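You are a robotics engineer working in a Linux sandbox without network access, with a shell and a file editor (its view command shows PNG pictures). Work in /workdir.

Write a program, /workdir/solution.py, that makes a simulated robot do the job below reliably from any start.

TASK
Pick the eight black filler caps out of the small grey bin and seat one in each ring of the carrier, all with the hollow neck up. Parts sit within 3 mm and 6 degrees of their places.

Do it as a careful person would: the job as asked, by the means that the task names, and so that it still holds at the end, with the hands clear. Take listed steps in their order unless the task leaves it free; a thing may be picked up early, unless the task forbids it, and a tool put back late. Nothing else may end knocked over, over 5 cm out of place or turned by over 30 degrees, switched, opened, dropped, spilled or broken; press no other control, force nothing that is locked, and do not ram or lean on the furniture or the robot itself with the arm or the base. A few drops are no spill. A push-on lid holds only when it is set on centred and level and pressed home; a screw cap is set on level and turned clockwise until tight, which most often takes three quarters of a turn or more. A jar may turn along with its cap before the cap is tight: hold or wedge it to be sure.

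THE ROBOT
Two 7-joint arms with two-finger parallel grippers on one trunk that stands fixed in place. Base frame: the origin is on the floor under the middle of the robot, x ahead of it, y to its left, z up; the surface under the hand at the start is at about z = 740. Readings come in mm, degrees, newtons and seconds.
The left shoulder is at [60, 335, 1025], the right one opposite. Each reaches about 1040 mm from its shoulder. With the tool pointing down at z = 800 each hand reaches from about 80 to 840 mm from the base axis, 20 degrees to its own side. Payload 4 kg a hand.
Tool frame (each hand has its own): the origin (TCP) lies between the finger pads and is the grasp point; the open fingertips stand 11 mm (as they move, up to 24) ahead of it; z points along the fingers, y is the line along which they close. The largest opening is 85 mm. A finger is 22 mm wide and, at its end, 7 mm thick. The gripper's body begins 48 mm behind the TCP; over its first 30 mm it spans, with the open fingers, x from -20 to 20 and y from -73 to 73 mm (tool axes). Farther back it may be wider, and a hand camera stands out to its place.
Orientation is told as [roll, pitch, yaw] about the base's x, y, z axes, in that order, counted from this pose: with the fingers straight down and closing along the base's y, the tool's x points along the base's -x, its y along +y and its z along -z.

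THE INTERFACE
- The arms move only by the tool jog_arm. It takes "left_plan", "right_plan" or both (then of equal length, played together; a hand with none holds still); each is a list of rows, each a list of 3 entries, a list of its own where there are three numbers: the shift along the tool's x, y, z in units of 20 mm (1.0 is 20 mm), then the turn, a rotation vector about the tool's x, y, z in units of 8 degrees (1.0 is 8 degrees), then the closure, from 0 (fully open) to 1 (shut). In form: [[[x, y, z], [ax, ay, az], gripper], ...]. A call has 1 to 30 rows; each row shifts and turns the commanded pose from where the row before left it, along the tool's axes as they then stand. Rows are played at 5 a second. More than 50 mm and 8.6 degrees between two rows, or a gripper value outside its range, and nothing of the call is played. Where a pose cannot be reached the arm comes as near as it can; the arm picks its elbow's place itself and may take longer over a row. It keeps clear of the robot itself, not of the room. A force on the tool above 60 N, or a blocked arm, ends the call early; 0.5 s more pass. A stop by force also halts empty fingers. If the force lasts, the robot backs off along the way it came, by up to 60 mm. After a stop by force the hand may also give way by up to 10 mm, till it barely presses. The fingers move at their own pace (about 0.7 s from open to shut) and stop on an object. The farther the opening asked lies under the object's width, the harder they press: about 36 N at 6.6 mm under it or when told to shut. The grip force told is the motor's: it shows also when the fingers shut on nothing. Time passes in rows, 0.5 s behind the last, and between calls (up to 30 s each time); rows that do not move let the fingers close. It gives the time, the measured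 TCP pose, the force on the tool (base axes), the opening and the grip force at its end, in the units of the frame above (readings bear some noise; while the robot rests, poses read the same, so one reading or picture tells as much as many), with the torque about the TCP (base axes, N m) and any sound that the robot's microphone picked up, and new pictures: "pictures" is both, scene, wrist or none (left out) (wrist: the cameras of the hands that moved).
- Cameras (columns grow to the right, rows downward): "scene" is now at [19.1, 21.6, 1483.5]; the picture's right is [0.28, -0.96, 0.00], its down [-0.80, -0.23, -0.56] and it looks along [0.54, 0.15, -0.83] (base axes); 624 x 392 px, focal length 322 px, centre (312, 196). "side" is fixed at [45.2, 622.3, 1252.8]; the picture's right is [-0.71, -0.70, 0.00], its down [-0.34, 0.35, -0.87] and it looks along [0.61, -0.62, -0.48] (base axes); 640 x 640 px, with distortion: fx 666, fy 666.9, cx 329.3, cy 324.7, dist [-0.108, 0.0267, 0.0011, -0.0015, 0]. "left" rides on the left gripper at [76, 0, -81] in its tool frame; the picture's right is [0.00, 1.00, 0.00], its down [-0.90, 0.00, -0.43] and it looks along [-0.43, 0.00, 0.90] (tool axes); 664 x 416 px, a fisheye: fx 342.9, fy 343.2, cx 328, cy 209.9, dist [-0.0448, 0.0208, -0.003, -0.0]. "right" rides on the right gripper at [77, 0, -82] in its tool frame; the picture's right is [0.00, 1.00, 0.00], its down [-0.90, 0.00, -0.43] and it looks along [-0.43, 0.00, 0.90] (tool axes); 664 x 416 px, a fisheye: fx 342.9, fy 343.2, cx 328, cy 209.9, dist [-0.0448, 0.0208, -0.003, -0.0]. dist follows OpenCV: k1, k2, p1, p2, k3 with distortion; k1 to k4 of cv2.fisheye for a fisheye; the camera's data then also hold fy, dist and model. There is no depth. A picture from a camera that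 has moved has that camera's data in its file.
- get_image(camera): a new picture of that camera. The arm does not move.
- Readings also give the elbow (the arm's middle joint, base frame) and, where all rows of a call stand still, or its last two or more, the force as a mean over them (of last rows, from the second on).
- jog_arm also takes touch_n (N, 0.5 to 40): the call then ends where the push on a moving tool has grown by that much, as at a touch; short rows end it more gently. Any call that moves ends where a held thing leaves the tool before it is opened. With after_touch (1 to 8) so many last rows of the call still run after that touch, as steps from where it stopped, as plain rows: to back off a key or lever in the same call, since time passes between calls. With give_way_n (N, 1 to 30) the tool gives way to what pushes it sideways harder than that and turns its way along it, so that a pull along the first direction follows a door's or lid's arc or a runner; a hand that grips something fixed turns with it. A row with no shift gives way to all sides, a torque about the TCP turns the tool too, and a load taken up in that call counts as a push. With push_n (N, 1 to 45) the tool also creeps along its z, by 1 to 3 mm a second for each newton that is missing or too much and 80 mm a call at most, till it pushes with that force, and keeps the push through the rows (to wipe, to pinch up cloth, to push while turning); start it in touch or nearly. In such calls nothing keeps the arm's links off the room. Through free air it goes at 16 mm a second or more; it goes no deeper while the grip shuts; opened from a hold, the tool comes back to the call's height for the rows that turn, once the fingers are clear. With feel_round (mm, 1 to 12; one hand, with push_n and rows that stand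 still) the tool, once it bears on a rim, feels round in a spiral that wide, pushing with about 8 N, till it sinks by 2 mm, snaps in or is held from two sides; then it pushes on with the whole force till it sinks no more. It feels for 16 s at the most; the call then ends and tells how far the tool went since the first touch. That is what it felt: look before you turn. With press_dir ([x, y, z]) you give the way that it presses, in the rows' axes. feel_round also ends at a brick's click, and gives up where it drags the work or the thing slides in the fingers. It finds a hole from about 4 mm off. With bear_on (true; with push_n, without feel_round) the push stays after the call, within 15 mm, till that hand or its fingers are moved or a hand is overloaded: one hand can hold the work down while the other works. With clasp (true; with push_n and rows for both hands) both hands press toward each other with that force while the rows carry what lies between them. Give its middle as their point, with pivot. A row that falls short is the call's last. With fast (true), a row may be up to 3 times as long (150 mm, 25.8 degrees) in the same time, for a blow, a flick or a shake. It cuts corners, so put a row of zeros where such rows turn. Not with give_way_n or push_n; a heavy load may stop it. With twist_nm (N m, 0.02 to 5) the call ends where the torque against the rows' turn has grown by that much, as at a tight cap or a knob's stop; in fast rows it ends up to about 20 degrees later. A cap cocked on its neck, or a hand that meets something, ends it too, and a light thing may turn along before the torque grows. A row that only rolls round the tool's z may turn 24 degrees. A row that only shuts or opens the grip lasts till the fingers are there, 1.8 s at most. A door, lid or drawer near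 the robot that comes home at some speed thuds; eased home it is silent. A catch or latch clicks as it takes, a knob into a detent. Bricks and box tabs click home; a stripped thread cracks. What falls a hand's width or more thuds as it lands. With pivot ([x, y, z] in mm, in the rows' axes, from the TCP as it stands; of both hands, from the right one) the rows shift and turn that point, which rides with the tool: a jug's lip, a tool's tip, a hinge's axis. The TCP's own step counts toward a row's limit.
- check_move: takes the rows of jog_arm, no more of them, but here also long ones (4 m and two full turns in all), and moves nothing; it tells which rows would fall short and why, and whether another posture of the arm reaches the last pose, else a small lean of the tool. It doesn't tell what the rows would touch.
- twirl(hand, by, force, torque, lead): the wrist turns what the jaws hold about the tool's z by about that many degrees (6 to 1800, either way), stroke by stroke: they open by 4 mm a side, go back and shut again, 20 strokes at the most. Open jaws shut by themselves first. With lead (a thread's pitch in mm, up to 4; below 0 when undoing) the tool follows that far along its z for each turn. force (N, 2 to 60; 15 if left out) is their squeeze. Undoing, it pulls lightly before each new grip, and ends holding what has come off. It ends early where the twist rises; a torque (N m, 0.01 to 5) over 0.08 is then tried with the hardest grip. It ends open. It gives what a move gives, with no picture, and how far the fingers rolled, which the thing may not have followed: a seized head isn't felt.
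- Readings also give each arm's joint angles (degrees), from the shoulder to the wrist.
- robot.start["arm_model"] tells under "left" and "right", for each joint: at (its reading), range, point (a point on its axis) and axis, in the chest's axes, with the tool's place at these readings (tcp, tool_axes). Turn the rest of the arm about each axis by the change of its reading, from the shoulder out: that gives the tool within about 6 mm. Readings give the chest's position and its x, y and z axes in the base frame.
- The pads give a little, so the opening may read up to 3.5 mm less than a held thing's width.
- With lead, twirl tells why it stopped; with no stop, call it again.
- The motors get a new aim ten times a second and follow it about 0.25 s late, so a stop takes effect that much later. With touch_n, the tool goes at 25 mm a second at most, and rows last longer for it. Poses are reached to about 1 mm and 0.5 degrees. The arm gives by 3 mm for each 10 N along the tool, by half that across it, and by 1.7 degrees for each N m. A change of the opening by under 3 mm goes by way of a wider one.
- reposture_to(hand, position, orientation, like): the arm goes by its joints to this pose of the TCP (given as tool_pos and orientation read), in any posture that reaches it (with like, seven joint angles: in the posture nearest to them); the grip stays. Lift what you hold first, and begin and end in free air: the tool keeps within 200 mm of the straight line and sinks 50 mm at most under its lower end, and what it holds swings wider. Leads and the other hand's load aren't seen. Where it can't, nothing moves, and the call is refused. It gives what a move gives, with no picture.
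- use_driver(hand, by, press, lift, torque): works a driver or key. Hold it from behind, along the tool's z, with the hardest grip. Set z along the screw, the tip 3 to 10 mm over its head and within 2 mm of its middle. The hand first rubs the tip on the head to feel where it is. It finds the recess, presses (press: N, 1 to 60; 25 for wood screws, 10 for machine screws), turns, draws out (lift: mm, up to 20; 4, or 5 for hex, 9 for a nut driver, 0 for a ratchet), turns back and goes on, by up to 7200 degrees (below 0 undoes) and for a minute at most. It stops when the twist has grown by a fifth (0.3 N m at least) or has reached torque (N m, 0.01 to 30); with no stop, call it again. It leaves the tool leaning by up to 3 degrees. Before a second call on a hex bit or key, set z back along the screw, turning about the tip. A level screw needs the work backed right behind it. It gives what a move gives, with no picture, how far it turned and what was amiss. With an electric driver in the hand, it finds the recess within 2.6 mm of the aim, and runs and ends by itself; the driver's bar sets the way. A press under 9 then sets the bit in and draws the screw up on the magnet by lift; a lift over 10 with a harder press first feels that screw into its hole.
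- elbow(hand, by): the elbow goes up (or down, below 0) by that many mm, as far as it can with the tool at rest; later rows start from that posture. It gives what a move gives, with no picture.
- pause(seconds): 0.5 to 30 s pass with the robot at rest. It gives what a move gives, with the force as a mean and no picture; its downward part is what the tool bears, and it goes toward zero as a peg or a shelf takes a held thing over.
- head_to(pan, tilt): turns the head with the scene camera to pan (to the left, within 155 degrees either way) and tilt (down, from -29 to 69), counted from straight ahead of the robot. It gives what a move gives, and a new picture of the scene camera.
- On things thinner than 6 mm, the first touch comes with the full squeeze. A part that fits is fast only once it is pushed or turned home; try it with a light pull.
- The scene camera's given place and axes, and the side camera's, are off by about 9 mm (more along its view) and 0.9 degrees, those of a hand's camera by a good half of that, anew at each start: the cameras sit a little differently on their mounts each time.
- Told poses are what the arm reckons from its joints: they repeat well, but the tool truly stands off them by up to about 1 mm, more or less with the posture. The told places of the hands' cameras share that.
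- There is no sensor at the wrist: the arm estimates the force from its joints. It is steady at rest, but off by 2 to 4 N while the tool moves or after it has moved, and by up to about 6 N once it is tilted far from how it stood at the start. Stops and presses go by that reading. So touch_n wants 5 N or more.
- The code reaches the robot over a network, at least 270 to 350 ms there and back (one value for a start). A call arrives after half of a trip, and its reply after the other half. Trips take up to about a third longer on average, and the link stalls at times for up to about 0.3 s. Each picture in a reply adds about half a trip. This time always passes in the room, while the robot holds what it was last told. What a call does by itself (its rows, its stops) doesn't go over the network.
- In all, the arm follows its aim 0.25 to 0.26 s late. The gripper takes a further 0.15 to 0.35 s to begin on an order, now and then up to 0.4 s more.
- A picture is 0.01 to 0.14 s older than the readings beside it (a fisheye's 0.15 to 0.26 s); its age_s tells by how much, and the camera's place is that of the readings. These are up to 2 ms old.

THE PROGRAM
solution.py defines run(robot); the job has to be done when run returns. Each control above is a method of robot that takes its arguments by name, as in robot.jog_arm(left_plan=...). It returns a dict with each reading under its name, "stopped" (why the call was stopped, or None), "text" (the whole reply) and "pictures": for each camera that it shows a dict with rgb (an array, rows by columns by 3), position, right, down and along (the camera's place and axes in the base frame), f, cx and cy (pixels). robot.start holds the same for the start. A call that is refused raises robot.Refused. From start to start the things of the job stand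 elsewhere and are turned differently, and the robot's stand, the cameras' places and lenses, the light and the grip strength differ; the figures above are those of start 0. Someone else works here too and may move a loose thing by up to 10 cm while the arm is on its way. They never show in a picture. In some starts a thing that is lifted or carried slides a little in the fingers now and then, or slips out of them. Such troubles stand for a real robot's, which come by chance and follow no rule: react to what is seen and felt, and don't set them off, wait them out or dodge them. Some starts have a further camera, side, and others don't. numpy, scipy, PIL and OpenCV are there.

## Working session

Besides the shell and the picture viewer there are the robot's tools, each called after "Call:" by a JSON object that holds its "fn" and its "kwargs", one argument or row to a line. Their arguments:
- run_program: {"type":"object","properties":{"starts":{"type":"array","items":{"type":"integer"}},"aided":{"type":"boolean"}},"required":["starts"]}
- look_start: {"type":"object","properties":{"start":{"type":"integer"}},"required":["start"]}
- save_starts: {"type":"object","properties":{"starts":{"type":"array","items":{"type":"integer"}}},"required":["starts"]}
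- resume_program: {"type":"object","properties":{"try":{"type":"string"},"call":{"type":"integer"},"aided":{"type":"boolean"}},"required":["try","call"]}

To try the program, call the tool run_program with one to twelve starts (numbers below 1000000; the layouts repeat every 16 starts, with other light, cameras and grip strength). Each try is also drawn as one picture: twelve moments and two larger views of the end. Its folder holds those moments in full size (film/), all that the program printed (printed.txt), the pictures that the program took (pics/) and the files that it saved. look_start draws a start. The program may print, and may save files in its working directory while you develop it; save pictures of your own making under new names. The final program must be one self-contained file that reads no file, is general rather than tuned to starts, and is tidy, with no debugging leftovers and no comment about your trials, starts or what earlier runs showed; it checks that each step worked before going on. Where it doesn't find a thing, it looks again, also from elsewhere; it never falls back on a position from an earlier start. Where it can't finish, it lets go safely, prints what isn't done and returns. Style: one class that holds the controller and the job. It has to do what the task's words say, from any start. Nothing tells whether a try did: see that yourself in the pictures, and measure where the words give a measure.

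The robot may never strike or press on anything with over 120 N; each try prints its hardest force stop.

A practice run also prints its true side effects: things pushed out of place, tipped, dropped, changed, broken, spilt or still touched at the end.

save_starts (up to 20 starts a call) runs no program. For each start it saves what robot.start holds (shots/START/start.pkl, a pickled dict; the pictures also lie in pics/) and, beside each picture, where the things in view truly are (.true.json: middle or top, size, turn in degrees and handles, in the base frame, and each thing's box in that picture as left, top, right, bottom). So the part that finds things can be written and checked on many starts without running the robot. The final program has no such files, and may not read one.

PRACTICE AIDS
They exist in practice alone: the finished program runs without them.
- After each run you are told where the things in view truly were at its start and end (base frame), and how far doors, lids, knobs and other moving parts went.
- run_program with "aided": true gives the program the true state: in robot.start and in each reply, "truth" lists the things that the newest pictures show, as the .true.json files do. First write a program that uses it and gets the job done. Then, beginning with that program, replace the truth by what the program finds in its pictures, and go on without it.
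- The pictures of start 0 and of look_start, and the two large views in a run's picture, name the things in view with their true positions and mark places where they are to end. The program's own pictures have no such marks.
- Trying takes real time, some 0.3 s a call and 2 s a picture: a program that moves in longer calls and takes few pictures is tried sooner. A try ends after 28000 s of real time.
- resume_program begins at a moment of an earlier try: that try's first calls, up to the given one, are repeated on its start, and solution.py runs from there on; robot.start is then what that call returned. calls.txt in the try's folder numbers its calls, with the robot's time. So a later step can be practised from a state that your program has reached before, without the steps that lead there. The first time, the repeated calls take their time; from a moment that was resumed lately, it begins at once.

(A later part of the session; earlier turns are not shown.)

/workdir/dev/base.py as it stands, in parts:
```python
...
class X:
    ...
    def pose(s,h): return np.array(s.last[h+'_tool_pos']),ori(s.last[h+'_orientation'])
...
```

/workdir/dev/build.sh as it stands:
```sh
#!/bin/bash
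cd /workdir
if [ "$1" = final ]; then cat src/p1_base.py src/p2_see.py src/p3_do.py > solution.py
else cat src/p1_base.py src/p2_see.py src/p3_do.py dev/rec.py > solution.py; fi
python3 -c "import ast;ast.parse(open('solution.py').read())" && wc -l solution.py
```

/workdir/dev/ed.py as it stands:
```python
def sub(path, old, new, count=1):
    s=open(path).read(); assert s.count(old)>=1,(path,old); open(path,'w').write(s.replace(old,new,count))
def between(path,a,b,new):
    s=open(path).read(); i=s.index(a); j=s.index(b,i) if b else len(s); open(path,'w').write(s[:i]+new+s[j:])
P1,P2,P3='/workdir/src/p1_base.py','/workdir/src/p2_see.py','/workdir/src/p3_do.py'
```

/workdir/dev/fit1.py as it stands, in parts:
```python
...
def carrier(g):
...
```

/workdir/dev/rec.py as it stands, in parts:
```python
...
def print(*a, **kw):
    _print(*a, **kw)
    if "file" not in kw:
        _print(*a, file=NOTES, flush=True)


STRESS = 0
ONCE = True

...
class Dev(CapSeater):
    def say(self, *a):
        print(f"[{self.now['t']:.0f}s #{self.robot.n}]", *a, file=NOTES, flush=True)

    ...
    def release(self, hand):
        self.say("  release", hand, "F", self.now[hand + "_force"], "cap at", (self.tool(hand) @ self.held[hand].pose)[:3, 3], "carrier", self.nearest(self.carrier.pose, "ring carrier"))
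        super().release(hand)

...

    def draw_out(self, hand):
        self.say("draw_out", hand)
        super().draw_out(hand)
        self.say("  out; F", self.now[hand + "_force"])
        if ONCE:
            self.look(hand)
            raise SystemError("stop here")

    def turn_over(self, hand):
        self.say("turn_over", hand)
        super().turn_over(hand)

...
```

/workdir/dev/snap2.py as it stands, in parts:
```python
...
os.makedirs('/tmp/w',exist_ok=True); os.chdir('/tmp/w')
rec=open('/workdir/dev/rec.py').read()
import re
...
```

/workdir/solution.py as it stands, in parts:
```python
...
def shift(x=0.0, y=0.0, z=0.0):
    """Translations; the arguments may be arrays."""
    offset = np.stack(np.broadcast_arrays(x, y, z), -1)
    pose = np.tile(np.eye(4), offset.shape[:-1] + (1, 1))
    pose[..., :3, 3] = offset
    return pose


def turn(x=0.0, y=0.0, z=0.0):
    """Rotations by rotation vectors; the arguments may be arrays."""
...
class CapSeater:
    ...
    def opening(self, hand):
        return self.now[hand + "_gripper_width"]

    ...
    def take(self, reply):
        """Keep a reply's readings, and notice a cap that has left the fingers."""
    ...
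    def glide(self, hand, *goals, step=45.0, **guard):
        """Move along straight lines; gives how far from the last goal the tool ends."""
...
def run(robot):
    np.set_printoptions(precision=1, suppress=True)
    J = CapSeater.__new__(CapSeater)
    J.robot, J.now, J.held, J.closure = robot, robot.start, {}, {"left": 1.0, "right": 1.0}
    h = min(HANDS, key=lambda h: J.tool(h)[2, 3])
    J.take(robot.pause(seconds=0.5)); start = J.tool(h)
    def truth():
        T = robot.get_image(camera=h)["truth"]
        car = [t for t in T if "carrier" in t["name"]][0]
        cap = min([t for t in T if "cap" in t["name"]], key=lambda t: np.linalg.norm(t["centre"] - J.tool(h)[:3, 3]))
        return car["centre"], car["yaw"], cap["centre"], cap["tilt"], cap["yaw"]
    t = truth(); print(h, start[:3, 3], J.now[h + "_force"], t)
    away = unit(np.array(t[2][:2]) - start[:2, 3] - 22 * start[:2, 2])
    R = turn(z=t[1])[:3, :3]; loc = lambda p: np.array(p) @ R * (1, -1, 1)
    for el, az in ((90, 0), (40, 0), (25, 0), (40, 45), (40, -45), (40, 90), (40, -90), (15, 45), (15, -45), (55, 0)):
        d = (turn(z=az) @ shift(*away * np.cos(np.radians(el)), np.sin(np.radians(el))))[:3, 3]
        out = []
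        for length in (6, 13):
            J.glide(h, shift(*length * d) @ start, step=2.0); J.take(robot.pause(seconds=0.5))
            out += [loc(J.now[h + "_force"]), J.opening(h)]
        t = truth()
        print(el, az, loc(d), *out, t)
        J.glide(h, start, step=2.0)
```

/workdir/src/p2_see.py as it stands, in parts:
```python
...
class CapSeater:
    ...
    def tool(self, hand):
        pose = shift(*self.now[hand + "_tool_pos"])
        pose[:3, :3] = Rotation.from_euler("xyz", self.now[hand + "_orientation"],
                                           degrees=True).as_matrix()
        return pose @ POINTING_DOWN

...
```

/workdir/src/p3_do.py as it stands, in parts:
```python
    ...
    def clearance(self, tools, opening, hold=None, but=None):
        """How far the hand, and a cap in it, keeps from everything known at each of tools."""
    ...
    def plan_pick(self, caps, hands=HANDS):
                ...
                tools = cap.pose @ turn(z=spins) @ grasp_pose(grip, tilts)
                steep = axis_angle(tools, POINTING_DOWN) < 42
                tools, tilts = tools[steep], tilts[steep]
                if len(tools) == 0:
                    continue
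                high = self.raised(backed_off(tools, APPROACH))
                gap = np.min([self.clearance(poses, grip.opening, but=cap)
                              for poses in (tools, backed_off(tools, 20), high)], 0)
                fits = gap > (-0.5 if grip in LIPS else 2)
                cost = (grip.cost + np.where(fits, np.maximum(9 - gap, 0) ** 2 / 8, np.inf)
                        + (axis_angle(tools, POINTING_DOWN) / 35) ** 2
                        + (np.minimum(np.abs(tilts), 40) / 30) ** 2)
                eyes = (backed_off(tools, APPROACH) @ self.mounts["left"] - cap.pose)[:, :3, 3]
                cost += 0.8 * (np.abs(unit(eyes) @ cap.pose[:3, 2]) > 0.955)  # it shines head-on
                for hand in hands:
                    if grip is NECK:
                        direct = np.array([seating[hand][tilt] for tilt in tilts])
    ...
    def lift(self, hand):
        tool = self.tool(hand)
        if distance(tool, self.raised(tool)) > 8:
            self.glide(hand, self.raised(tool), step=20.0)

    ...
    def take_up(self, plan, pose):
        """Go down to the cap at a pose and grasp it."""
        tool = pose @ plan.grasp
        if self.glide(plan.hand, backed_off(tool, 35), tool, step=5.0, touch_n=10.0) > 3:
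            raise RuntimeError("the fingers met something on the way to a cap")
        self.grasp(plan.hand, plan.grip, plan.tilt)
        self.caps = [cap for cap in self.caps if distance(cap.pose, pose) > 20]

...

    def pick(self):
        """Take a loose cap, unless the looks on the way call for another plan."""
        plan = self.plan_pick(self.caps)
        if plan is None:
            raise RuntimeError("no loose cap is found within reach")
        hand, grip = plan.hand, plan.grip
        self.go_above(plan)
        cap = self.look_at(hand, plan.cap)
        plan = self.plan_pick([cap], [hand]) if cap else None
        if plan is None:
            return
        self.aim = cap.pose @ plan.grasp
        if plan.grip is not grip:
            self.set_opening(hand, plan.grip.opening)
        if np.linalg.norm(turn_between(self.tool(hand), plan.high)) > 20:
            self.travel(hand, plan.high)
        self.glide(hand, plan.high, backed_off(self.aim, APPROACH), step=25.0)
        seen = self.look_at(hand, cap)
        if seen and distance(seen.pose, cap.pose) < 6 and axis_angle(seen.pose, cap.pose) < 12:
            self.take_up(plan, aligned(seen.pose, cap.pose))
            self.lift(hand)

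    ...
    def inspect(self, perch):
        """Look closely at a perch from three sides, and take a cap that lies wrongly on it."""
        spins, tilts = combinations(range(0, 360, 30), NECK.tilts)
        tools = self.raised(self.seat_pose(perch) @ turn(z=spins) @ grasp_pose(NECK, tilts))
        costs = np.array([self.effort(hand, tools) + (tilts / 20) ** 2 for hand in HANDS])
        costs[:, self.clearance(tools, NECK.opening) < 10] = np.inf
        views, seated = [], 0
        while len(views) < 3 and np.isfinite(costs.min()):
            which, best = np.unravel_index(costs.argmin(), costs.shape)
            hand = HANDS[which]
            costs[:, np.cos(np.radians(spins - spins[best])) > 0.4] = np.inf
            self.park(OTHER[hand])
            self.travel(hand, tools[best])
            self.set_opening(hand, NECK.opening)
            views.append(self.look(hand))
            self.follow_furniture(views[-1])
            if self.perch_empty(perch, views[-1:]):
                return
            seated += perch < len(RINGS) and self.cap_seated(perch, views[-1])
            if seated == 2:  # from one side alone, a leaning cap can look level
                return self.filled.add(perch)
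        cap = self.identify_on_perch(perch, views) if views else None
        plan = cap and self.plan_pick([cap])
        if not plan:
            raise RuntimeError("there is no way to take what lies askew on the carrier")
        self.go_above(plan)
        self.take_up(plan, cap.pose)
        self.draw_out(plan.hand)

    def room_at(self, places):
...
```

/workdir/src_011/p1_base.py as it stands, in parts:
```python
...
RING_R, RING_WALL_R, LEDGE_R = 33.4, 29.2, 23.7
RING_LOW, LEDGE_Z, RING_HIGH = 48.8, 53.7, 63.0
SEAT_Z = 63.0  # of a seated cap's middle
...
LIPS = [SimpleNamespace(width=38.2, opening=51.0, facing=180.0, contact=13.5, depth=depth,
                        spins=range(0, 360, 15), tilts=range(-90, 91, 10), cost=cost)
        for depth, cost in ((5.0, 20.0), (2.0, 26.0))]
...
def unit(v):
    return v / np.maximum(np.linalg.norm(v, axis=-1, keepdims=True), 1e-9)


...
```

Call:
{"fn": "resume_program", "kwargs": {
  "try": "019_start123",
  "call": 179,
  "aided": true
}}

```text
start 123: the program ran to its end; ended at 632 s after 62 calls; force stops 0; side effects: rc cap5 is still touched; picture: runs/021_start123/film.png
truly, at the start (base frame, mm): ring carrier middle [563.0, 235.0, 772.0], turned 64.0 degrees; black filler cap middle [538.0, -72.0, 762.0], turned -70.0 degrees; black filler cap middle [543.0, -164.0, 762.0], turned 25.0 degrees; black filler cap middle [534.0, -250.0, 762.0], turned 160.0 degrees; black filler cap middle [621.0, -110.0, 762.0], turned 70.0 degrees; black filler cap middle [628.0, -208.0, 762.0], turned -140.0 degrees; black filler cap middle [710.0, -71.0, 762.0], turned -20.0 degrees; black filler cap middle [706.0, -158.0, 762.0], turned 115.0 degrees; black filler cap middle [878.0, -227.0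, 757.0], turned -69.0 degrees; small parts bin middle [622.0, -160.0, 770.0], turned -90.0 degrees
truly, at the end (base frame, mm): ring carrier middle [564.0, 248.0, 772.0], turned 69.0 degrees; black filler cap middle [538.0, -72.0, 762.0], turned -70.0 degrees; black filler cap middle [543.0, -164.0, 762.0], turned 25.0 degrees; black filler cap middle [534.0, -250.0, 762.0], turned 160.0 degrees; black filler cap middle [580.0, 114.0, 803.0], turned 62.0 degrees; black filler cap middle [613.0, 185.0, 802.0], turned -18.0 degrees; black filler cap middle [710.0, -71.0, 762.0], turned -20.0 degrees; black filler cap middle [706.0, -158.0, 762.0], turned 115.0 degrees; black filler cap middle [878.0, -227.0, 757.0], turned -69.0 degrees; leaflet middle [898.0, 53.0, 873.0], turned -91.0 degrees; small parts bin middle [622.0, -160.0, 770.0], turned -90.0 degrees
left [601.8 164.9 827.8] [-0.2, -1.3, 0.2] ([562.0, 236.0, 772.0], 65.0, [608.0, 170.0, 797.0], 137, -28.0)
90 0 [0. 0. 1.] [-1.4  1.5 -8.3] 39.2 [ -1.9  -0.3 -10.7] 38.7 ([562.0, 237.0, 777.0], 66.0, [608.0, 172.0, 811.0], 137, -28.0)
40 0 [0.7 0.2 0.6] [-4.2  1.5  1.4] 38.7 [-5.9  3.2 -3. ] 37.6 ([565.0, 239.0, 772.0], 66.0, [612.0, 175.0, 799.0], 142, -25.0)
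25 0 [0.9 0.3 0.4] [-0.8  3.5  4. ] 37.6 [-5.2 -0.2  2.4] 37.6 ([565.0, 239.0, 772.0], 66.0, [612.0, 175.0, 798.0], 140, -25.0)
40 45 [ 0.7 -0.4  0.6] [0.8 7.4 2.8] 37.6 [-4.2 11.2 -1.6] 36.8 ([562.0, 241.0, 772.0], 66.0, [607.0, 176.0, 799.0], 135, -26.0)
40 -45 [0.4 0.7 0.6] [ 1.2 -6.9 10.2] 36.8 [  2.7 -14.1   7.8] 36.8 ([564.0, 239.0, 772.0], 67.0, [612.0, 174.0, 797.0], 138, -25.0)
40 90 [ 0.2 -0.7  0.6] [12.  -2.1  8.4] 36.8 [5.2 6.1 6.7] 36.8 ([564.0, 239.0, 772.0], 67.0, [606.0, 173.0, 806.0], 111, -31.0)
40 -90 [-0.2  0.7  0.6] [ 6.3 -9.4 23. ] 36.8 [  9.5 -17.7  21.7] 37.1 ([564.0, 239.0, 772.0], 67.0, [613.0, 174.0, 801.0], 123, -27.0)
15 45 [ 0.9 -0.5  0.3] [ 5.2 -5.5 21.3] 37.6 [-6.8  7.4 12.6] 37.6 ([564.0, 239.0, 772.0], 67.0, [613.0, 174.0, 800.0], 126, -24.0)
15 -45 [0.5 0.9 0.3] [-10.1   2.5  13.3] 37.6 [-15.   -9.3  14.1] 37.6 ([566.0, 239.0, 772.0], 67.0, [615.0, 174.0, 801.0], 129, -21.0)
55 0 [0.5 0.2 0.8] [-12.    5.7   1.3] 37.1 [-5.1  4.  -7.6] 37.1 ([564.0, 248.0, 773.0], 69.0, [614.0, 186.0, 803.0], 131, -19.0)
```

```bash
cd /workdir && python3 - <<'E'
s=open('solution.py').read()
i=s.index('    for el, az in')
s=s[:i]+'''    centre = np.array(t[2], float)
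    def report(name):
        J.take(robot.pause(seconds=0.5)); print(name, loc(J.now[h + "_force"]), J.opening(h), truth())
    pivot = shift(*(centre[:2] - 29 * away), 803)
    for angle in (10, 20, 30):
        roll = pivot @ turn(angle * away[1], -angle * away[0]) @ np.linalg.inv(pivot)
        J.glide(h, roll @ start, step=1.5); report(f"roll {angle}")
    for up in (6, 14, 30):
        J.glide(h, shift(z=up) @ roll @ start, step=2); report(f"up {up}")
'''
open('solution.py','w').write(s)
E
```

```text
(no output)
```

Call:
{"fn": "resume_program", "kwargs": {
  "try": "019_start123",
  "call": 179,
  "aided": true
}}

```text
start 123: the program ran to its end; ended at 569 s after 20 calls; force stops 0; side effects: rc cap5 is still touched; picture: runs/022_start123/film.png
truly, at the start (base frame, mm): ring carrier middle [563.0, 235.0, 772.0], turned 64.0 degrees; black filler cap middle [538.0, -72.0, 762.0], turned -70.0 degrees; black filler cap middle [543.0, -164.0, 762.0], turned 25.0 degrees; black filler cap middle [534.0, -250.0, 762.0], turned 160.0 degrees; black filler cap middle [621.0, -110.0, 762.0], turned 70.0 degrees; black filler cap middle [628.0, -208.0, 762.0], turned -140.0 degrees; black filler cap middle [710.0, -71.0, 762.0], turned -20.0 degrees; black filler cap middle [706.0, -158.0, 762.0], turned 115.0 degrees; black filler cap middle [878.0, -227.0, 757.0], turned -69.0 degrees; small parts bin middle [622.0, -160.0, 770.0], turned -90.0 degrees
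truly, at the end (base frame, mm): ring carrier middle [562.0, 236.0, 772.0], turned 65.0 degrees; black filler cap middle [538.0, -72.0, 762.0], turned -70.0 degrees; black filler cap middle [543.0, -164.0, 762.0], turned 25.0 degrees; black filler cap middle [534.0, -250.0, 762.0], turned 160.0 degrees; black filler cap middle [569.0, 100.0, 803.0], turned 59.0 degrees; black filler cap middle [608.0, 170.0, 841.0], turned -36.0 degrees; black filler cap middle [710.0, -71.0, 762.0], turned -20.0 degrees; black filler cap middle [706.0, -158.0, 762.0], turned 115.0 degrees; black filler cap middle [878.0, -227.0, 757.0], turned -69.0 degrees; leaflet middle [898.0, 53.0, 873.0], turned -91.0 degrees; small parts bin middle [622.0, -160.0, 770.0], turned -90.0 degrees
left [601.8 164.9 827.8] [-0.2, -1.3, 0.2] ([562.0, 236.0, 772.0], 65.0, [608.0, 170.0, 797.0], 137, -28.0)
roll 10 [-1.2  1.8 -3.6] 39.2 ([562.0, 236.0, 772.0], 65.0, [609.0, 170.0, 800.0], 132, -30.0)
roll 20 [ 1.3  0.  -2.5] 38.1 ([562.0, 236.0, 772.0], 65.0, [609.0, 170.0, 806.0], 121, -33.0)
roll 30 [ 0.5  0.5 -0.9] 38.1 ([562.0, 236.0, 772.0], 65.0, [608.0, 169.0, 811.0], 110, -37.0)
up 6 [ 0.7  0.4 -1.8] 38.1 ([562.0, 236.0, 772.0], 65.0, [608.0, 170.0, 816.0], 110, -37.0)
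up 14 [ 0.2  0.  -1.8] 38.1 ([562.0, 236.0, 772.0], 65.0, [608.0, 170.0, 825.0], 110, -37.0)
up 30 [ 0.5  0.2 -1.9] 38.1 ([562.0, 236.0, 772.0], 65.0, [608.0, 170.0, 841.0], 110, -36.0)
```

```bash
cd /workdir && cat > /tmp/e.py <<'E'
exec(open('/workdir/dev/ed.py').read())
between(P3,'    def draw_out(','    def pick(','''    def draw_out(self, hand, pose, idle):
        """Lift a cap off the carrier. One that has sunk into a ring is rolled out over the rim."""
        start, lean = self.tool(hand), unit(pose[:2, 2])
        sunk = pose[2, 2] > 0.3 and pose[2, 3] < self.table_z + SEAT_Z - 1
        rim = shift(*(pose[:2, 3] + RING_WALL_R * lean), self.table_z + RING_HIGH)
        rolls = rim @ turn(*np.outer((-lean[1], lean[0]), (28, 20, 12))) @ np.linalg.inv(rim) @ start
        rolled = next(iter(rolls[sunk & (self.clearance(rolls, self.opening(hand)) > 0)]), start)
        short = self.glide(hand, rolled, shift(z=16) @ rolled, step=2.0, touch_n=22.0)
        if short > 8 or self.now[hand + "_force"][2] < idle - 6.5:
            self.glide(hand, rolled, start, step=2.0, touch_n=22.0)
            self.release(hand)
            self.aim = start
            raise RuntimeError("a cap is caught in a ring")
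        self.lift(hand)

''')
sub(P3,'''        self.take_up(plan, cap.pose)
        self.draw_out(plan.hand)
''','''        idle = self.now[plan.hand + "_force"][2]
        self.take_up(plan, cap.pose)
        self.draw_out(plan.hand, cap.pose, idle)
''')
sub(P3,"fits = gap > (-0.5 if grip in LIPS else 2)","fits = gap > (-0.5 if grip is LIPS[-1] else 2)")
between('/workdir/dev/rec.py','    def draw_out(','    def turn_over(','''    def draw_out(self, hand, pose, idle):
        self.say("draw_out", hand, "idle", idle, "F", self.now[hand + "_force"], "z", round(pose[2, 3] - self.table_z - SEAT_Z, 1))
        super().draw_out(hand, pose, idle)
        self.say("  out; F", self.robot.log[-2][2][hand + "_force"], self.now[hand + "_force"])

''')
sub('/workdir/dev/rec.py','STRESS = 0\nONCE = True','STRESS = 2')
E
python3 /tmp/e.py; dev/build.sh; rm -rf src_012; cp -r src src_012; cp dev/rec.py src_012/
```

```text
1708 solution.py
```

Call:
{"fn": "run_program", "kwargs": {
  "starts": [123,154,149,144,136,130,141,143],
  "aided": true
}}

```text
start 123: the program ran to its end; ended at 889 s after 404 calls; force stops 0; side effects: none; picture: runs/023_start123/film.png
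truly, at the start (base frame, mm): ring carrier middle [563.0, 235.0, 772.0], turned 64.0 degrees; black filler cap middle [538.0, -72.0, 762.0], turned -70.0 degrees; black filler cap middle [543.0, -164.0, 762.0], turned 25.0 degrees; black filler cap middle [534.0, -250.0, 762.0], turned 160.0 degrees; black filler cap middle [621.0, -110.0, 762.0], turned 70.0 degrees; black filler cap middle [628.0, -208.0, 762.0], turned -140.0 degrees; black filler cap middle [710.0, -71.0, 762.0], turned -20.0 degrees; black filler cap middle [706.0, -158.0, 762.0], turned 115.0 degrees; black filler cap middle [878.0, -227.0, 757.0], turned -69.0 degrees; small parts bin middle [622.0, -160.0, 770.0], turned -90.0 degrees
truly, at the end (base frame, mm): ring carrier middle [563.0, 235.0, 772.0], turned 64.0 degrees; black filler cap middle [638.0, 242.0, 803.0], turned -25.0 degrees; black filler cap middle [558.0, 371.0, 803.0], turned -97.0 degrees; black filler cap middle [568.0, 99.0, 803.0], turned -86.0 degrees; black filler cap middle [453.0, 155.0, 803.0], turned 22.0 degrees; black filler cap middle [603.0, 171.0, 803.0], turned -85.0 degrees; black filler cap middle [522.0, 298.0, 803.0], turned 75.0 degrees; black filler cap middle [673.0, 314.0, 803.0], turned -33.0 degrees; black filler cap middle [488.0, 227.0, 803.0], turned 128.0 degrees; small parts bin middle [622.0, -160.0, 770.0], turned -90.0 degrees; leaflet middle [898.0, 53.0, 873.0], turned -91.0 degrees
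Looking again: a cap slipped out of the right hand.
Looking again: a cap slipped out of the right hand.
Looking again: no loose cap is found within reach.
Looking again: no loose cap is found within reach.
Looking again: no loose cap is found within reach.
Done: all caps are seen to sit in their rings.
end: t 888.1 calls 404 cpu 102 filled 8

start 154: the program ran to its end; ended at 1174 s after 506 calls; force stops 0; side effects: none; picture: runs/023_start154/film.png
truly, at the start (base frame, mm): ring carrier middle [551.0, 261.0, 772.0], turned -28.0 degrees; black filler cap middle [538.0, -22.0, 762.0], turned -70.0 degrees; black filler cap middle [407.0, -36.0, 757.0], turned 163.0 degrees; black filler cap middle [534.0, -199.0, 762.0], turned 160.0 degrees; black filler cap middle [621.0, -59.0, 762.0], turned 70.0 degrees; black filler cap middle [629.0, -157.0, 762.0], turned -140.0 degrees; black filler cap middle [710.0, -21.0, 762.0], turned -20.0 degrees; black filler cap middle [706.0, -108.0, 762.0], turned 115.0 degrees; black filler cap middle [619.0, -295.0, 757.0], turned 94.0 degrees; small parts bin middle [622.0, -110.0, 770.0], turned -90.0 degrees
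truly, at the end (base frame, mm): ring carrier middle [556.0, 266.0, 772.0], turned -30.0 degrees; black filler cap middle [692.0, 260.0, 803.0], turned -32.0 degrees; black filler cap middle [407.0, -36.0, 757.0], turned 163.0 degrees; black filler cap middle [554.0, 341.0, 803.0], turned -58.0 degrees; black filler cap middle [338.0, 67.0, 763.0], turned -103.0 degrees; black filler cap middle [488.0, 387.0, 798.0], turned -129.0 degrees; black filler cap middle [710.0, -21.0, 762.0], turned -20.0 degrees; black filler cap middle [623.0, 300.0, 803.0], turned 121.0 degrees; black filler cap middle [619.0, -295.0, 757.0], turned 94.0 degrees; small parts bin middle [622.0, -110.0, 770.0], turned -90.0 degrees
Looking again: a cap slipped out of the left hand.
Looking again: a cap slipped out of the left hand.
Looking again: the left hand did not get hold of the cap.
Looking again: the fingers met something on the way to a cap.
Looking again: the fingers met something on the way to a cap.
Looking again: the fingers met something on the way to a cap.
Looking again: the left hand did not get hold of the cap.
Looking again: a cap is caught in a ring.
Looking again: a cap is caught in a ring.
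Looking again: the fingers met something on the way to a cap.
Looking again: there is no way to take what lies askew on the carrier.
Looking again: there is no way to take what lies askew on the carrier.
Looking again: there is no way to take what lies askew on the carrier.
Not done: 5 rings are not seen to hold a cap.
end: t 1173.5 calls 506 cpu 181 filled 3

start 149: the program ran to its end; ended at 884 s after 379 calls; force stops 0; side effects: none; picture: runs/023_start149/film.png
truly, at the start (base frame, mm): ring carrier middle [604.0, 271.0, 772.0], turned 83.0 degrees; black filler cap middle [538.0, -72.0, 762.0], turned -70.0 degrees; black filler cap middle [394.0, -197.0, 757.0], turned 0.0 degrees; black filler cap middle [534.0, -250.0, 762.0], turned 160.0 degrees; black filler cap middle [621.0, -109.0, 762.0], turned 70.0 degrees; black filler cap middle [629.0, -207.0, 762.0], turned -140.0 degrees; black filler cap middle [854.0, -268.0, 757.0], turned -94.0 degrees; black filler cap middle [706.0, -158.0, 762.0], turned 115.0 degrees; black filler cap middle [598.0, -357.0, 757.0], turned -46.0 degrees; small parts bin middle [622.0, -160.0, 770.0], turned -90.0 degrees; leaflet middle [897.0, 61.0, 873.0], turned -90.0 degrees
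truly, at the end (base frame, mm): ring carrier middle [604.0, 271.0, 772.0], turned 83.0 degrees; black filler cap middle [681.0, 382.0, 803.0], turned -53.0 degrees; black filler cap middle [546.0, 318.0, 803.0], turned 175.0 degrees; black filler cap middle [673.0, 303.0, 803.0], turned -68.0 degrees; black filler cap middle [527.0, 160.0, 803.0], turned 75.0 degrees; black filler cap middle [653.0, 145.0, 803.0], turned -107.0 degrees; black filler cap middle [536.0, 239.0, 803.0], turned -161.0 degrees; black filler cap middle [663.0, 224.0, 803.0], turned -126.0 degrees; black filler cap middle [555.0, 397.0, 803.0], turned -44.0 degrees; small parts bin middle [622.0, -160.0, 770.0], turned -90.0 degrees; leaflet middle [897.0, 61.0, 873.0], turned -90.0 degrees
Looking again: a cap slipped out of the left hand.
Looking again: the fingers met something on the way to a cap.
Looking again: a cap slipped out of the right hand.
Done: all caps are seen to sit in their rings.
end: t 882.8 calls 379 cpu 105 filled 8

start 144: the program ran to its end; ended at 772 s after 349 calls; force stops 0; side effects: none; picture: runs/023_start144/film.png
truly, at the start (base frame, mm): ring carrier middle [588.0, 221.0, 772.0], turned 22.0 degrees; black filler cap middle [588.0, -22.0, 762.0], turned -70.0 degrees; black filler cap middle [593.0, -114.0, 762.0], turned 25.0 degrees; black filler cap middle [584.0, -200.0, 762.0], turned 160.0 degrees; black filler cap middle [671.0, -59.0, 762.0], turned 70.0 degrees; black filler cap middle [679.0, -157.0, 762.0], turned -140.0 degrees; black filler cap middle [791.0, -27.0, 762.0], turned 174.0 degrees; black filler cap middle [756.0, -108.0, 762.0], turned 115.0 degrees; black filler cap middle [758.0, -198.0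, 762.0], turned 50.0 degrees; small parts bin middle [672.0, -110.0, 770.0], turned -90.0 degrees
truly, at the end (base frame, mm): ring carrier middle [588.0, 221.0, 772.0], turned 22.0 degrees; black filler cap middle [453.0, 236.0, 803.0], turned -22.0 degrees; black filler cap middle [676.0, 325.0, 803.0], turned -33.0 degrees; black filler cap middle [649.0, 177.0, 803.0], turned -83.0 degrees; black filler cap middle [723.0, 206.0, 803.0], turned 136.0 degrees; black filler cap middle [575.0, 147.0, 803.0], turned -76.0 degrees; black filler cap middle [528.0, 266.0, 803.0], turned 171.0 degrees; black filler cap middle [500.0, 117.0, 803.0], turned 173.0 degrees; black filler cap middle [601.0, 296.0, 803.0], turned -16.0 degrees; small parts bin middle [672.0, -110.0, 770.0], turned -90.0 degrees; leaflet middle [942.0, 95.0, 873.0], turned -90.0 degrees
Looking again: a cap slipped out of the right hand.
Looking again: a cap slipped out of the left hand.
Done: all caps are seen to sit in their rings.
end: t 771.8 calls 349 cpu 88 filled 8

start 136: the program ran to its end; ended at 870 s after 404 calls; force stops 0; side effects: none; picture: runs/023_start136/film.png
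truly, at the start (base frame, mm): ring carrier middle [578.0, 264.0, 772.0], turned -17.0 degrees; black filler cap middle [588.0, -72.0, 762.0], turned -70.0 degrees; black filler cap middle [570.0, -165.0, 762.0], turned -164.0 degrees; black filler cap middle [584.0, -250.0, 762.0], turned 160.0 degrees; black filler cap middle [671.0, -109.0, 762.0], turned 70.0 degrees; black filler cap middle [679.0, -207.0, 762.0], turned -140.0 degrees; black filler cap middle [760.0, -71.0, 762.0], turned -20.0 degrees; black filler cap middle [756.0, -158.0, 762.0], turned 115.0 degrees; black filler cap middle [758.0, -248.0, 762.0], turned 50.0 degrees; small parts bin middle [672.0, -160.0, 770.0], turned -90.0 degrees
truly, at the end (base frame, mm): ring carrier middle [578.0, 264.0, 772.0], turned -17.0 degrees; black filler cap middle [635.0, 313.0, 803.0], turned 21.0 degrees; black filler cap middle [675.0, 168.0, 803.0], turned -160.0 degrees; black filler cap middle [482.0, 360.0, 803.0], turned -54.0 degrees; black filler cap middle [712.0, 290.0, 803.0], turned 76.0 degrees; black filler cap middle [559.0, 337.0, 803.0], turned 60.0 degrees; black filler cap middle [522.0, 215.0, 803.0], turned -35.0 degrees; black filler cap middle [446.0, 239.0, 803.0], turned -166.0 degrees; black filler cap middle [598.0, 191.0, 803.0], turned -52.0 degrees
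Looking again: a cap slipped out of the left hand.
Looking again: a cap slipped out of the right hand.
Looking again: the fingers met something on the way to a cap.
Done: all caps are seen to sit in their rings.
end: t 869.5 calls 404 cpu 86 filled 8

start 130: the program ran to its end; ended at 820 s after 370 calls; force stops 0; side effects: none; picture: runs/023_start130/film.png
truly, at the start (base frame, mm): ring carrier middle [612.0, 370.0, 772.0], turned -111.0 degrees; black filler cap middle [538.0, 28.0, 762.0], turned -70.0 degrees; black filler cap middle [842.0, -144.0, 757.0], turned -149.0 degrees; black filler cap middle [534.0, -150.0, 762.0], turned 160.0 degrees; black filler cap middle [621.0, -10.0, 762.0], turned 70.0 degrees; black filler cap middle [628.0, -108.0, 762.0], turned -140.0 degrees; black filler cap middle [710.0, 29.0, 762.0], turned -20.0 degrees; black filler cap middle [706.0, -58.0, 762.0], turned 115.0 degrees; black filler cap middle [481.0, -257.0, 757.0], turned 126.0 degrees; small parts bin middle [622.0, -60.0, 770.0], turned -90.0 degrees
truly, at the end (base frame, mm): ring carrier middle [612.0, 370.0, 772.0], turned -111.0 degrees; black filler cap middle [658.0, 311.0, 803.0], turned 91.0 degrees; black filler cap middle [538.0, 355.0, 803.0], turned 71.0 degrees; black filler cap middle [630.0, 235.0, 803.0], turned -65.0 degrees; black filler cap middle [715.0, 460.0, 803.0], turned -135.0 degrees; black filler cap middle [511.0, 281.0, 803.0], turned -110.0 degrees; black filler cap middle [567.0, 430.0, 803.0], turned 97.0 degrees; black filler cap middle [686.0, 385.0, 803.0], turned -166.0 degrees; black filler cap middle [594.0, 506.0, 803.0], turned -87.0 degrees; small parts bin middle [622.0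, -60.0, 770.0], turned -90.0 degrees; leaflet middle [892.0, 150.0, 873.0], turned -91.0 degrees
Looking again: a cap slipped out of the left hand.
Looking again: a cap slipped out of the left hand.
Done: all caps are seen to sit in their rings.
end: t 819.6 calls 370 cpu 86 filled 8

start 141: the program ran to its end; ended at 862 s after 385 calls; force stops 0; side effects: none; picture: runs/023_start141/film.png
truly, at the start (base frame, mm): ring carrier middle [633.0, 373.0, 772.0], turned 105.0 degrees; black filler cap middle [588.0, -22.0, 762.0], turned -70.0 degrees; black filler cap middle [487.0, -82.0, 757.0], turned 22.0 degrees; black filler cap middle [584.0, -200.0, 762.0], turned 160.0 degrees; black filler cap middle [671.0, -59.0, 762.0], turned 70.0 degrees; black filler cap middle [679.0, -157.0, 762.0], turned -140.0 degrees; black filler cap middle [760.0, -21.0, 762.0], turned -20.0 degrees; black filler cap middle [756.0, -108.0, 762.0], turned 115.0 degrees; black filler cap middle [758.0, -198.0, 762.0], turned 50.0 degrees; small parts bin middle [672.0, -110.0, 770.0], turned -90.0 degrees
truly, at the end (base frame, mm): ring carrier middle [633.0, 373.0, 772.0], turned 105.0 degrees; black filler cap middle [664.0, 505.0, 803.0], turned -48.0 degrees; black filler cap middle [704.0, 351.0, 803.0], turned 37.0 degrees; black filler cap middle [725.0, 273.0, 803.0], turned -108.0 degrees; black filler cap middle [561.0, 395.0, 803.0], turned -38.0 degrees; black filler cap middle [600.0, 241.0, 803.0], turned -59.0 degrees; black filler cap middle [581.0, 318.0, 803.0], turned 73.0 degrees; black filler cap middle [685.0, 428.0, 803.0], turned 161.0 degrees; black filler cap middle [540.0, 474.0, 803.0], turned -108.0 degrees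; small parts bin middle [672.0, -110.0, 770.0], turned -90.0 degrees; leaflet middle [940.0, 129.0, 873.0], turned -90.0 degrees
Looking again: a cap slipped out of the left hand.
Looking again: a cap slipped out of the left hand.
Done: all caps are seen to sit in their rings.
end: t 861.3 calls 385 cpu 94 filled 8

start 143: the program ran to its end; ended at 1092 s after 465 calls; force stops 0; side effects: none; picture: runs/023_start143/film.png
truly, at the start (base frame, mm): ring carrier middle [563.0, 249.0, 772.0], turned 91.0 degrees; black filler cap middle [538.0, -72.0, 762.0], turned -70.0 degrees; black filler cap middle [382.0, -106.0, 757.0], turned 118.0 degrees; black filler cap middle [534.0, -250.0, 762.0], turned 160.0 degrees; black filler cap middle [621.0, -109.0, 762.0], turned 70.0 degrees; black filler cap middle [629.0, -207.0, 762.0], turned -140.0 degrees; black filler cap middle [660.0, 25.0, 757.0], turned -66.0 degrees; black filler cap middle [706.0, -158.0, 762.0], turned 115.0 degrees; black filler cap middle [726.0, -259.0, 762.0], turned -119.0 degrees; small parts bin middle [622.0, -160.0, 770.0], turned -90.0 degrees
truly, at the end (base frame, mm): ring carrier middle [564.0, 249.0, 772.0], turned 90.0 degrees; black filler cap middle [628.0, 370.0, 803.0], turned -2.0 degrees; black filler cap middle [500.0, 368.0, 803.0], turned 120.0 degrees; black filler cap middle [628.0, 209.0, 803.0], turned -60.0 degrees; black filler cap middle [628.0, 130.0, 803.0], turned -16.0 degrees; black filler cap middle [501.0, 129.0, 803.0], turned -57.0 degrees; black filler cap middle [501.0, 208.0, 803.0], turned 124.0 degrees; black filler cap middle [629.0, 288.0, 803.0], turned 123.0 degrees; black filler cap middle [500.0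, 289.0, 803.0], turned 54.0 degrees; small parts bin middle [622.0, -160.0, 770.0], turned -90.0 degrees
Looking again: a cap slipped out of the left hand.
Looking again: a cap slipped out of the left hand.
Looking again: a cap slipped out of the left hand.
Looking again: the fingers met something on the way to a cap.
Looking again: the left hand did not get hold of the cap.
Looking again: the fingers met something on the way to a cap.
Looking again: the left hand did not get hold of the cap.
Done: all caps are seen to sit in their rings.
end: t 1091.8 calls 465 cpu 140 filled 8
```

```bash
cd /workdir; grep -h "on_ring\|plan .* [25].0 tilt\|plan none\|draw_out\|out; F\|Looking again: \(the\|a cap is\|there\)\|DROP\|jog_arm stopped.*force" runs/023_start154/notes.txt | cut -c1-125 | tail -62
```

```text
[61s #21] DROP at [688.9 245.3 870.4] 38.2
[107s #41]   on_ring err [-0.6 -0.5 -0.4] tilt 109/108
[107s #41] plan left 38.2 5.0 tilt 70 cost 23.6 [685.4 263.5 807.6]
[123s #45] draw_out left idle -1.2 F [-0.1, 1.1, 0.3] z 5.9
[127s #47]   out; F [0.2, 1.1, -1.1] [-0.2, 1.1, -2.5]
   #51 jog_arm stopped in row 30 (left hand): the force on the tool changed by as much as was asked; the 
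[355s #159] DROP at [458.8 389.9 862.5] 38.2
[413s #187]   on_ring err [-2.7 -0.3 -0.1] tilt 142/141
[413s #187] plan left 38.2 2.0 tilt 0 cost 42.7 [476.3 376.7 795.9]
Looking again: the left hand did not get hold of the cap.
[497s #220]   on_ring err [-1.9  0.   0.1] tilt 136/138
[497s #220] plan left 38.2 2.0 tilt 20 cost 43.4 [486.1 384.  798.1]
   #223 jog_arm stopped in row 13 (left hand): the force on the tool changed by as much as was asked; the 
Looking again: the fingers met something on the way to a cap.
[566s #251]   on_ring err [-1.6 -0.1 -0.1] tilt 138/139
[566s #251] plan left 38.2 2.0 tilt 50 cost 47.3 [486.4 383.9 796.9]
Looking again: the fingers met something on the way to a cap.
[640s #282]   on_ring err [-2.3  0.5  0.7] tilt 138/140
[640s #282] plan right 38.2 2.0 tilt 30 cost 40.6 [483.7 382.5 797.7]
   #287 jog_arm stopped in row 14 (right hand): the force on the tool changed by as much as was asked; the
Looking again: the fingers met something on the way to a cap.
[724s #317]   on_ring err [-2.6  0.   0.7] tilt 138/140
[724s #317] plan left 38.2 2.0 tilt 20 cost 47.7 [483.4 382.  797.7]
Looking again: the left hand did not get hold of the cap.
[801s #350]   on_ring err [-2.3  0.1  0.1] tilt 137/141
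[801s #350] plan left 38.2 5.0 tilt 50 cost 36.0 [489.7 388.1 801.1]
[819s #354] draw_out left idle -1.4 F [0.3, 0.2, 0.3] z -0.3
Looking again: a cap is caught in a ring.
[883s #385]   on_ring err [-2.3 -0.4  0.2] tilt 140/141
[883s #385] plan left 38.2 5.0 tilt 20 cost 39.1 [490.7 389.6 801.2]
[901s #389] draw_out left idle -0.6 F [1.2, 3.7, 6.9] z -0.9
Looking again: a cap is caught in a ring.
[963s #420]   on_ring err [-2.3  0.5  0.8] tilt 136/136
[963s #420] plan left 38.2 2.0 tilt 30 cost 55.8 [485.7 387.5 798.8]
   #423 jog_arm stopped in row 12 (left hand): the force on the tool changed by as much as was asked; the 
Looking again: the fingers met something on the way to a cap.
[1034s #451]   on_ring err [-1.6  0.2 -0.4] tilt 137/136
[1034s #451] plan none
Looking again: there is no way to take what lies askew on the carrier.
[1098s #478]   on_ring err [-2.8 -0.9  0.7] tilt 137/136
[1098s #478] plan none
Looking again: there is no way to take what lies askew on the carrier.
[1162s #505]   on_ring err [-2.   0.2  0.6] tilt 136/136
[1162s #505] plan none
Looking again: there is no way to take what lies askew on the carrier.
```

```bash
cd /workdir && grep -n -B4 -A2 "no loose" runs/023_start123/notes.txt | cut -c1-260 | head -40; grep DROP runs/023_start123/notes.txt; for s in 149 136 143 144 130 141 123; do echo == $s; grep -h "on_ring\|plan .* [25].0 tilt\|draw_out\|out; F\|Looking again: \(the\|a cap is\|there\)" runs/023_start$s/notes.txt | cut -c1-100; done
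```

```text
113-[604s #275]   look_at err [ 0.6 -0.5 -0.4] tilt 0/0 3 views; caps 2
114-[604s #275] plan right 53.8 13.0 tilt 30 cost 6.6 [710.6 -71.5 761.6]
115-[608s #278]   look_at gone
116-[608s #278] plan none
117:Looking again: no loose cap is found within reach.
118-[627s #286] survey: filled [0, 1, 2, 3, 4, 7] doubtful [] table 739.9 carrier [563.4 235.  739.9] bin [ 622.2 -160.7  739.9] caps [(878, -227, 756, 179), (634, -54, 762, 179)]
119-[627s #286] plan right 53.8 13.0 tilt -10 cost 5.0 [634.3 -54.9 762.2]
--
130-[704s #317]   hold 0.1 [ 0.  -0.1 -0.1] -0.0 traced [0.93] err [ 0.5  0.7 -0.2] tilt 180/179
131-[708s #318]   release left F [1.2, -0.6, 3.4] cap at [523.4 298.4 803.8] carrier err [0.7 0.1]
132-[712s #322]   ring 6 seated err [1.6 0.9 0.1] tilt 180/180
133-[712s #322] plan none
134:Looking again: no loose cap is found within reach.
135-[728s #328] survey: filled [0, 1, 2, 3, 4, 7] doubtful [6] table 740.0 carrier [563.3 235.  740. ] bin [ 622.  -160.4  740. ] caps [(878, -227, 756, 179)]
136-[728s #328] INSPECT 6
137-[740s #333]   ring 6 seated err [0.9 0.2 0.1] tilt 180/180
138-[748s #337]   ring 6 seated err [1.1 0.9 0.1] tilt 180/180
139-[748s #337] plan none
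140:Looking again: no loose cap is found within reach.
141-[760s #343] survey: filled [0, 1, 2, 3, 4, 7] doubtful [6] table 739.4 carrier [563.2 235.3 739.4] bin [ 622.2 -160.9  739.4] caps [(878, -227, 756, 179)]
142-[760s #343] INSPECT 6
[63s #21] DROP at [577.4 104.7 884.2] 38.2
[240s #101] DROP at [587.   97.4 865.2] 38.2
== 149
[109s #40]   on_ring err [-1.  -1.4 -4. ] tilt 102/105
[109s #40] plan left 38.2 2.0 tilt -50 cost 44.4 [685.  378.6 799. ]
Looking again: the fingers met something on the way to a cap.
[177s #63]   on_ring err [-0.5 -0.9 -1.9] tilt 103/105
[177s #63] plan left 38.2 2.0 tilt -80 cost 47.0 [685.5 379.1 801.1]
[195s #67] draw_out left idle 0.9 F [1.6, 0.5, 2.3] z -1.6
[199s #69]   out; F [0.3, -0.4, -0.6] [1.1, 0.0, -0.8]
[353s #138]   on_ring err [-0.5  0.9 -1.9] tilt 114/118
[353s #138] plan left 38.2 5.0 tilt 60 cost 30.7 [657.5 145.9 807.1]
[374s #142] draw_out left idle 0.7 F [0.2, -1.8, 0.6] z 4.4
[378s #144]   out; F [0.4, 1.9, -0.4] [0.5, 0.9, -0.2]
== 136
[204s #87]   on_ring err [ 0.8 -1.8  1.6] tilt 134/134
[204s #87] plan left 38.2 2.0 tilt -50 cost 32.1 [638.8 318.2 798.6]
[226s #91] draw_out left idle 1.4 F [-1.4, 0.5, 1.0] z -4.0
[231s #93]   out; F [-1.3, -0.5, -0.4] [-1.7, -0.1, 1.3]
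[395s #180]   on_ring err [ 1.2 -0.8 -1.1] tilt 123/124
Looking again: the fingers met something on the way to a cap.
[463s #207]   on_ring err [ 0.4 -0.3 -1.2] tilt 124/124
[463s #207] plan left 38.2 2.0 tilt -60 cost 41.6 [561.4 344.7 797.8]
[484s #211] draw_out left idle 0.1 F [1.1, 1.5, 0.6] z -5.0
[489s #213]   out; F [-2.5, -0.1, -0.2] [-2.9, -0.7, -0.2]
== 143
[170s #66]   on_ring err [0.5 1.  0.3] tilt 154/154
[187s #70] draw_out left idle 0.1 F [-1.5, 2.4, 1.0] z 8.8
[191s #72]   out; F [-1.3, 1.4, -0.7] [0.8, 1.7, -1.6]
[242s #95]   on_ring err [-1.8 -0.8 -0.9] tilt 124/127
[242s #95] plan left 38.2 2.0 tilt 50 cost 39.3 [627.2 369.2 800.1]
[260s #99] draw_out left idle -0.7 F [0.2, 1.0, 4.2] z -3.3
[309s #120]   on_ring err [-1.6 -0.9  0.3] tilt 125/127
[309s #120] plan left 38.2 2.0 tilt 20 cost 39.9 [627.4 370.1 800.3]
Looking again: the fingers met something on the way to a cap.
[370s #143]   on_ring err [-1.  -0.1 -0.2] tilt 128/127
[370s #143] plan left 38.2 2.0 tilt 20 cost 45.2 [628.  370.9 799.8]
Looking again: the left hand did not get hold of the cap.
[436s #169]   on_ring err [-0.4 -0.7 -1.3] tilt 127/126
[436s #169] plan left 38.2 2.0 tilt 40 cost 45.6 [634.6 368.3 798.7]
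Looking again: the fingers met something on the way to a cap.
[497s #192]   on_ring err [-0.6  0.5 -1.6] tilt 128/126
[497s #192] plan left 38.2 2.0 tilt 10 cost 49.3 [634.4 369.5 798.4]
Looking again: the left hand did not get hold of the cap.
[562s #217]   on_ring err [-0.2  0.5  1.3] tilt 103/102
[580s #221] draw_out left idle 1.6 F [-1.9, 1.1, 1.3] z 6.8
[584s #223]   out; F [-1.8, 1.9, -1.6] [-0.2, 1.5, -0.4]
== 144
[121s #47]   on_ring err [ 0.6 -0.7 -1.6] tilt 122/123
[121s #47] plan left 38.2 5.0 tilt -60 cost 23.1 [499.6 119.3 807.4]
[140s #51] draw_out left idle 0.4 F [0.1, 0.1, 0.6] z 4.5
[144s #53]   out; F [-0.3, -0.1, 0.1] [-0.4, -0.4, 0.7]
[374s #167]   on_ring err [ 1.8  2.4 -0.6] tilt 133/135
[374s #167] plan left 38.2 2.0 tilt -50 cost 35.7 [727.8 202.4 796.4]
[395s #171] draw_out left idle 0.2 F [-0.4, -1.7, 0.9] z -6.1
[400s #173]   out; F [-1.0, -0.9, 0.1] [-1.4, -1.3, 0.0]
== 130
[109s #41]   on_ring err [-0.1  0.9 -0.6] tilt 141/139
[109s #41] plan left 38.2 2.0 tilt 30 cost 33.8 [718.9 457.9 796.4]
[128s #45] draw_out left idle -1.2 F [0.2, -5.3, 3.6] z -6.4
[133s #47]   out; F [1.2, -1.6, -1.9] [0.9, -1.8, -3.3]
[294s #118]   on_ring err [ 0.1 -0.9 -0.8] tilt 114/118
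[294s #118] plan left 38.2 5.0 tilt -60 cost 34.9 [713.1 462.1 807.2]
[310s #122] draw_out left idle 0.1 F [1.5, -1.8, -1.3] z 4.1
[314s #124]   out; F [0.6, -3.2, -1.6] [1.6, -1.0, 0.3]
== 141
[108s #41]   on_ring err [ 0.1 -0.4 -0.2] tilt 137/136
[108s #41] plan left 38.2 2.0 tilt -30 cost 38.7 [670.1 506.6 796.8]
[125s #45] draw_out left idle -0.9 F [0.4, -1.4, 4.6] z -6.2
[130s #47]   out; F [-0.1, -2.0, -4.4] [0.7, 0.2, -4.1]
[224s #90]   on_ring err [-0.5  0.5 -0.6] tilt 102/103
[224s #90] plan left 38.2 5.0 tilt 70 cost 36.3 [668.5 505.5 807.4]
[243s #94] draw_out left idle -0.3 F [-0.7, -1.3, 0.5] z 4.2
[247s #96]   out; F [0.3, -1.1, -1.7] [2.5, -0.1, -0.2]
== 123
[120s #46]   on_ring err [0.1 0.6 1. ] tilt 132/129
[120s #46] plan left 38.2 5.0 tilt 60 cost 28.3 [574.1  97.6 800. ]
[138s #50] draw_out left idle 0.0 F [-1.0, -0.9, 0.7] z -3.1
[143s #52]   out; F [-0.3, -1.0, -1.8] [0.6, 0.1, -1.4]
[298s #127]   on_ring err [-2.   2.7 -0.3] tilt 118/107
[298s #127] plan left 38.2 5.0 tilt -40 cost 24.7 [563.  102.7 807.7]
[315s #131] draw_out left idle -0.1 F [-4.9, 0.3, 7.4] z 4.9
[318s #133]   out; F [-2.5, -1.3, -0.8] [-1.4, -1.3, -0.9]
```

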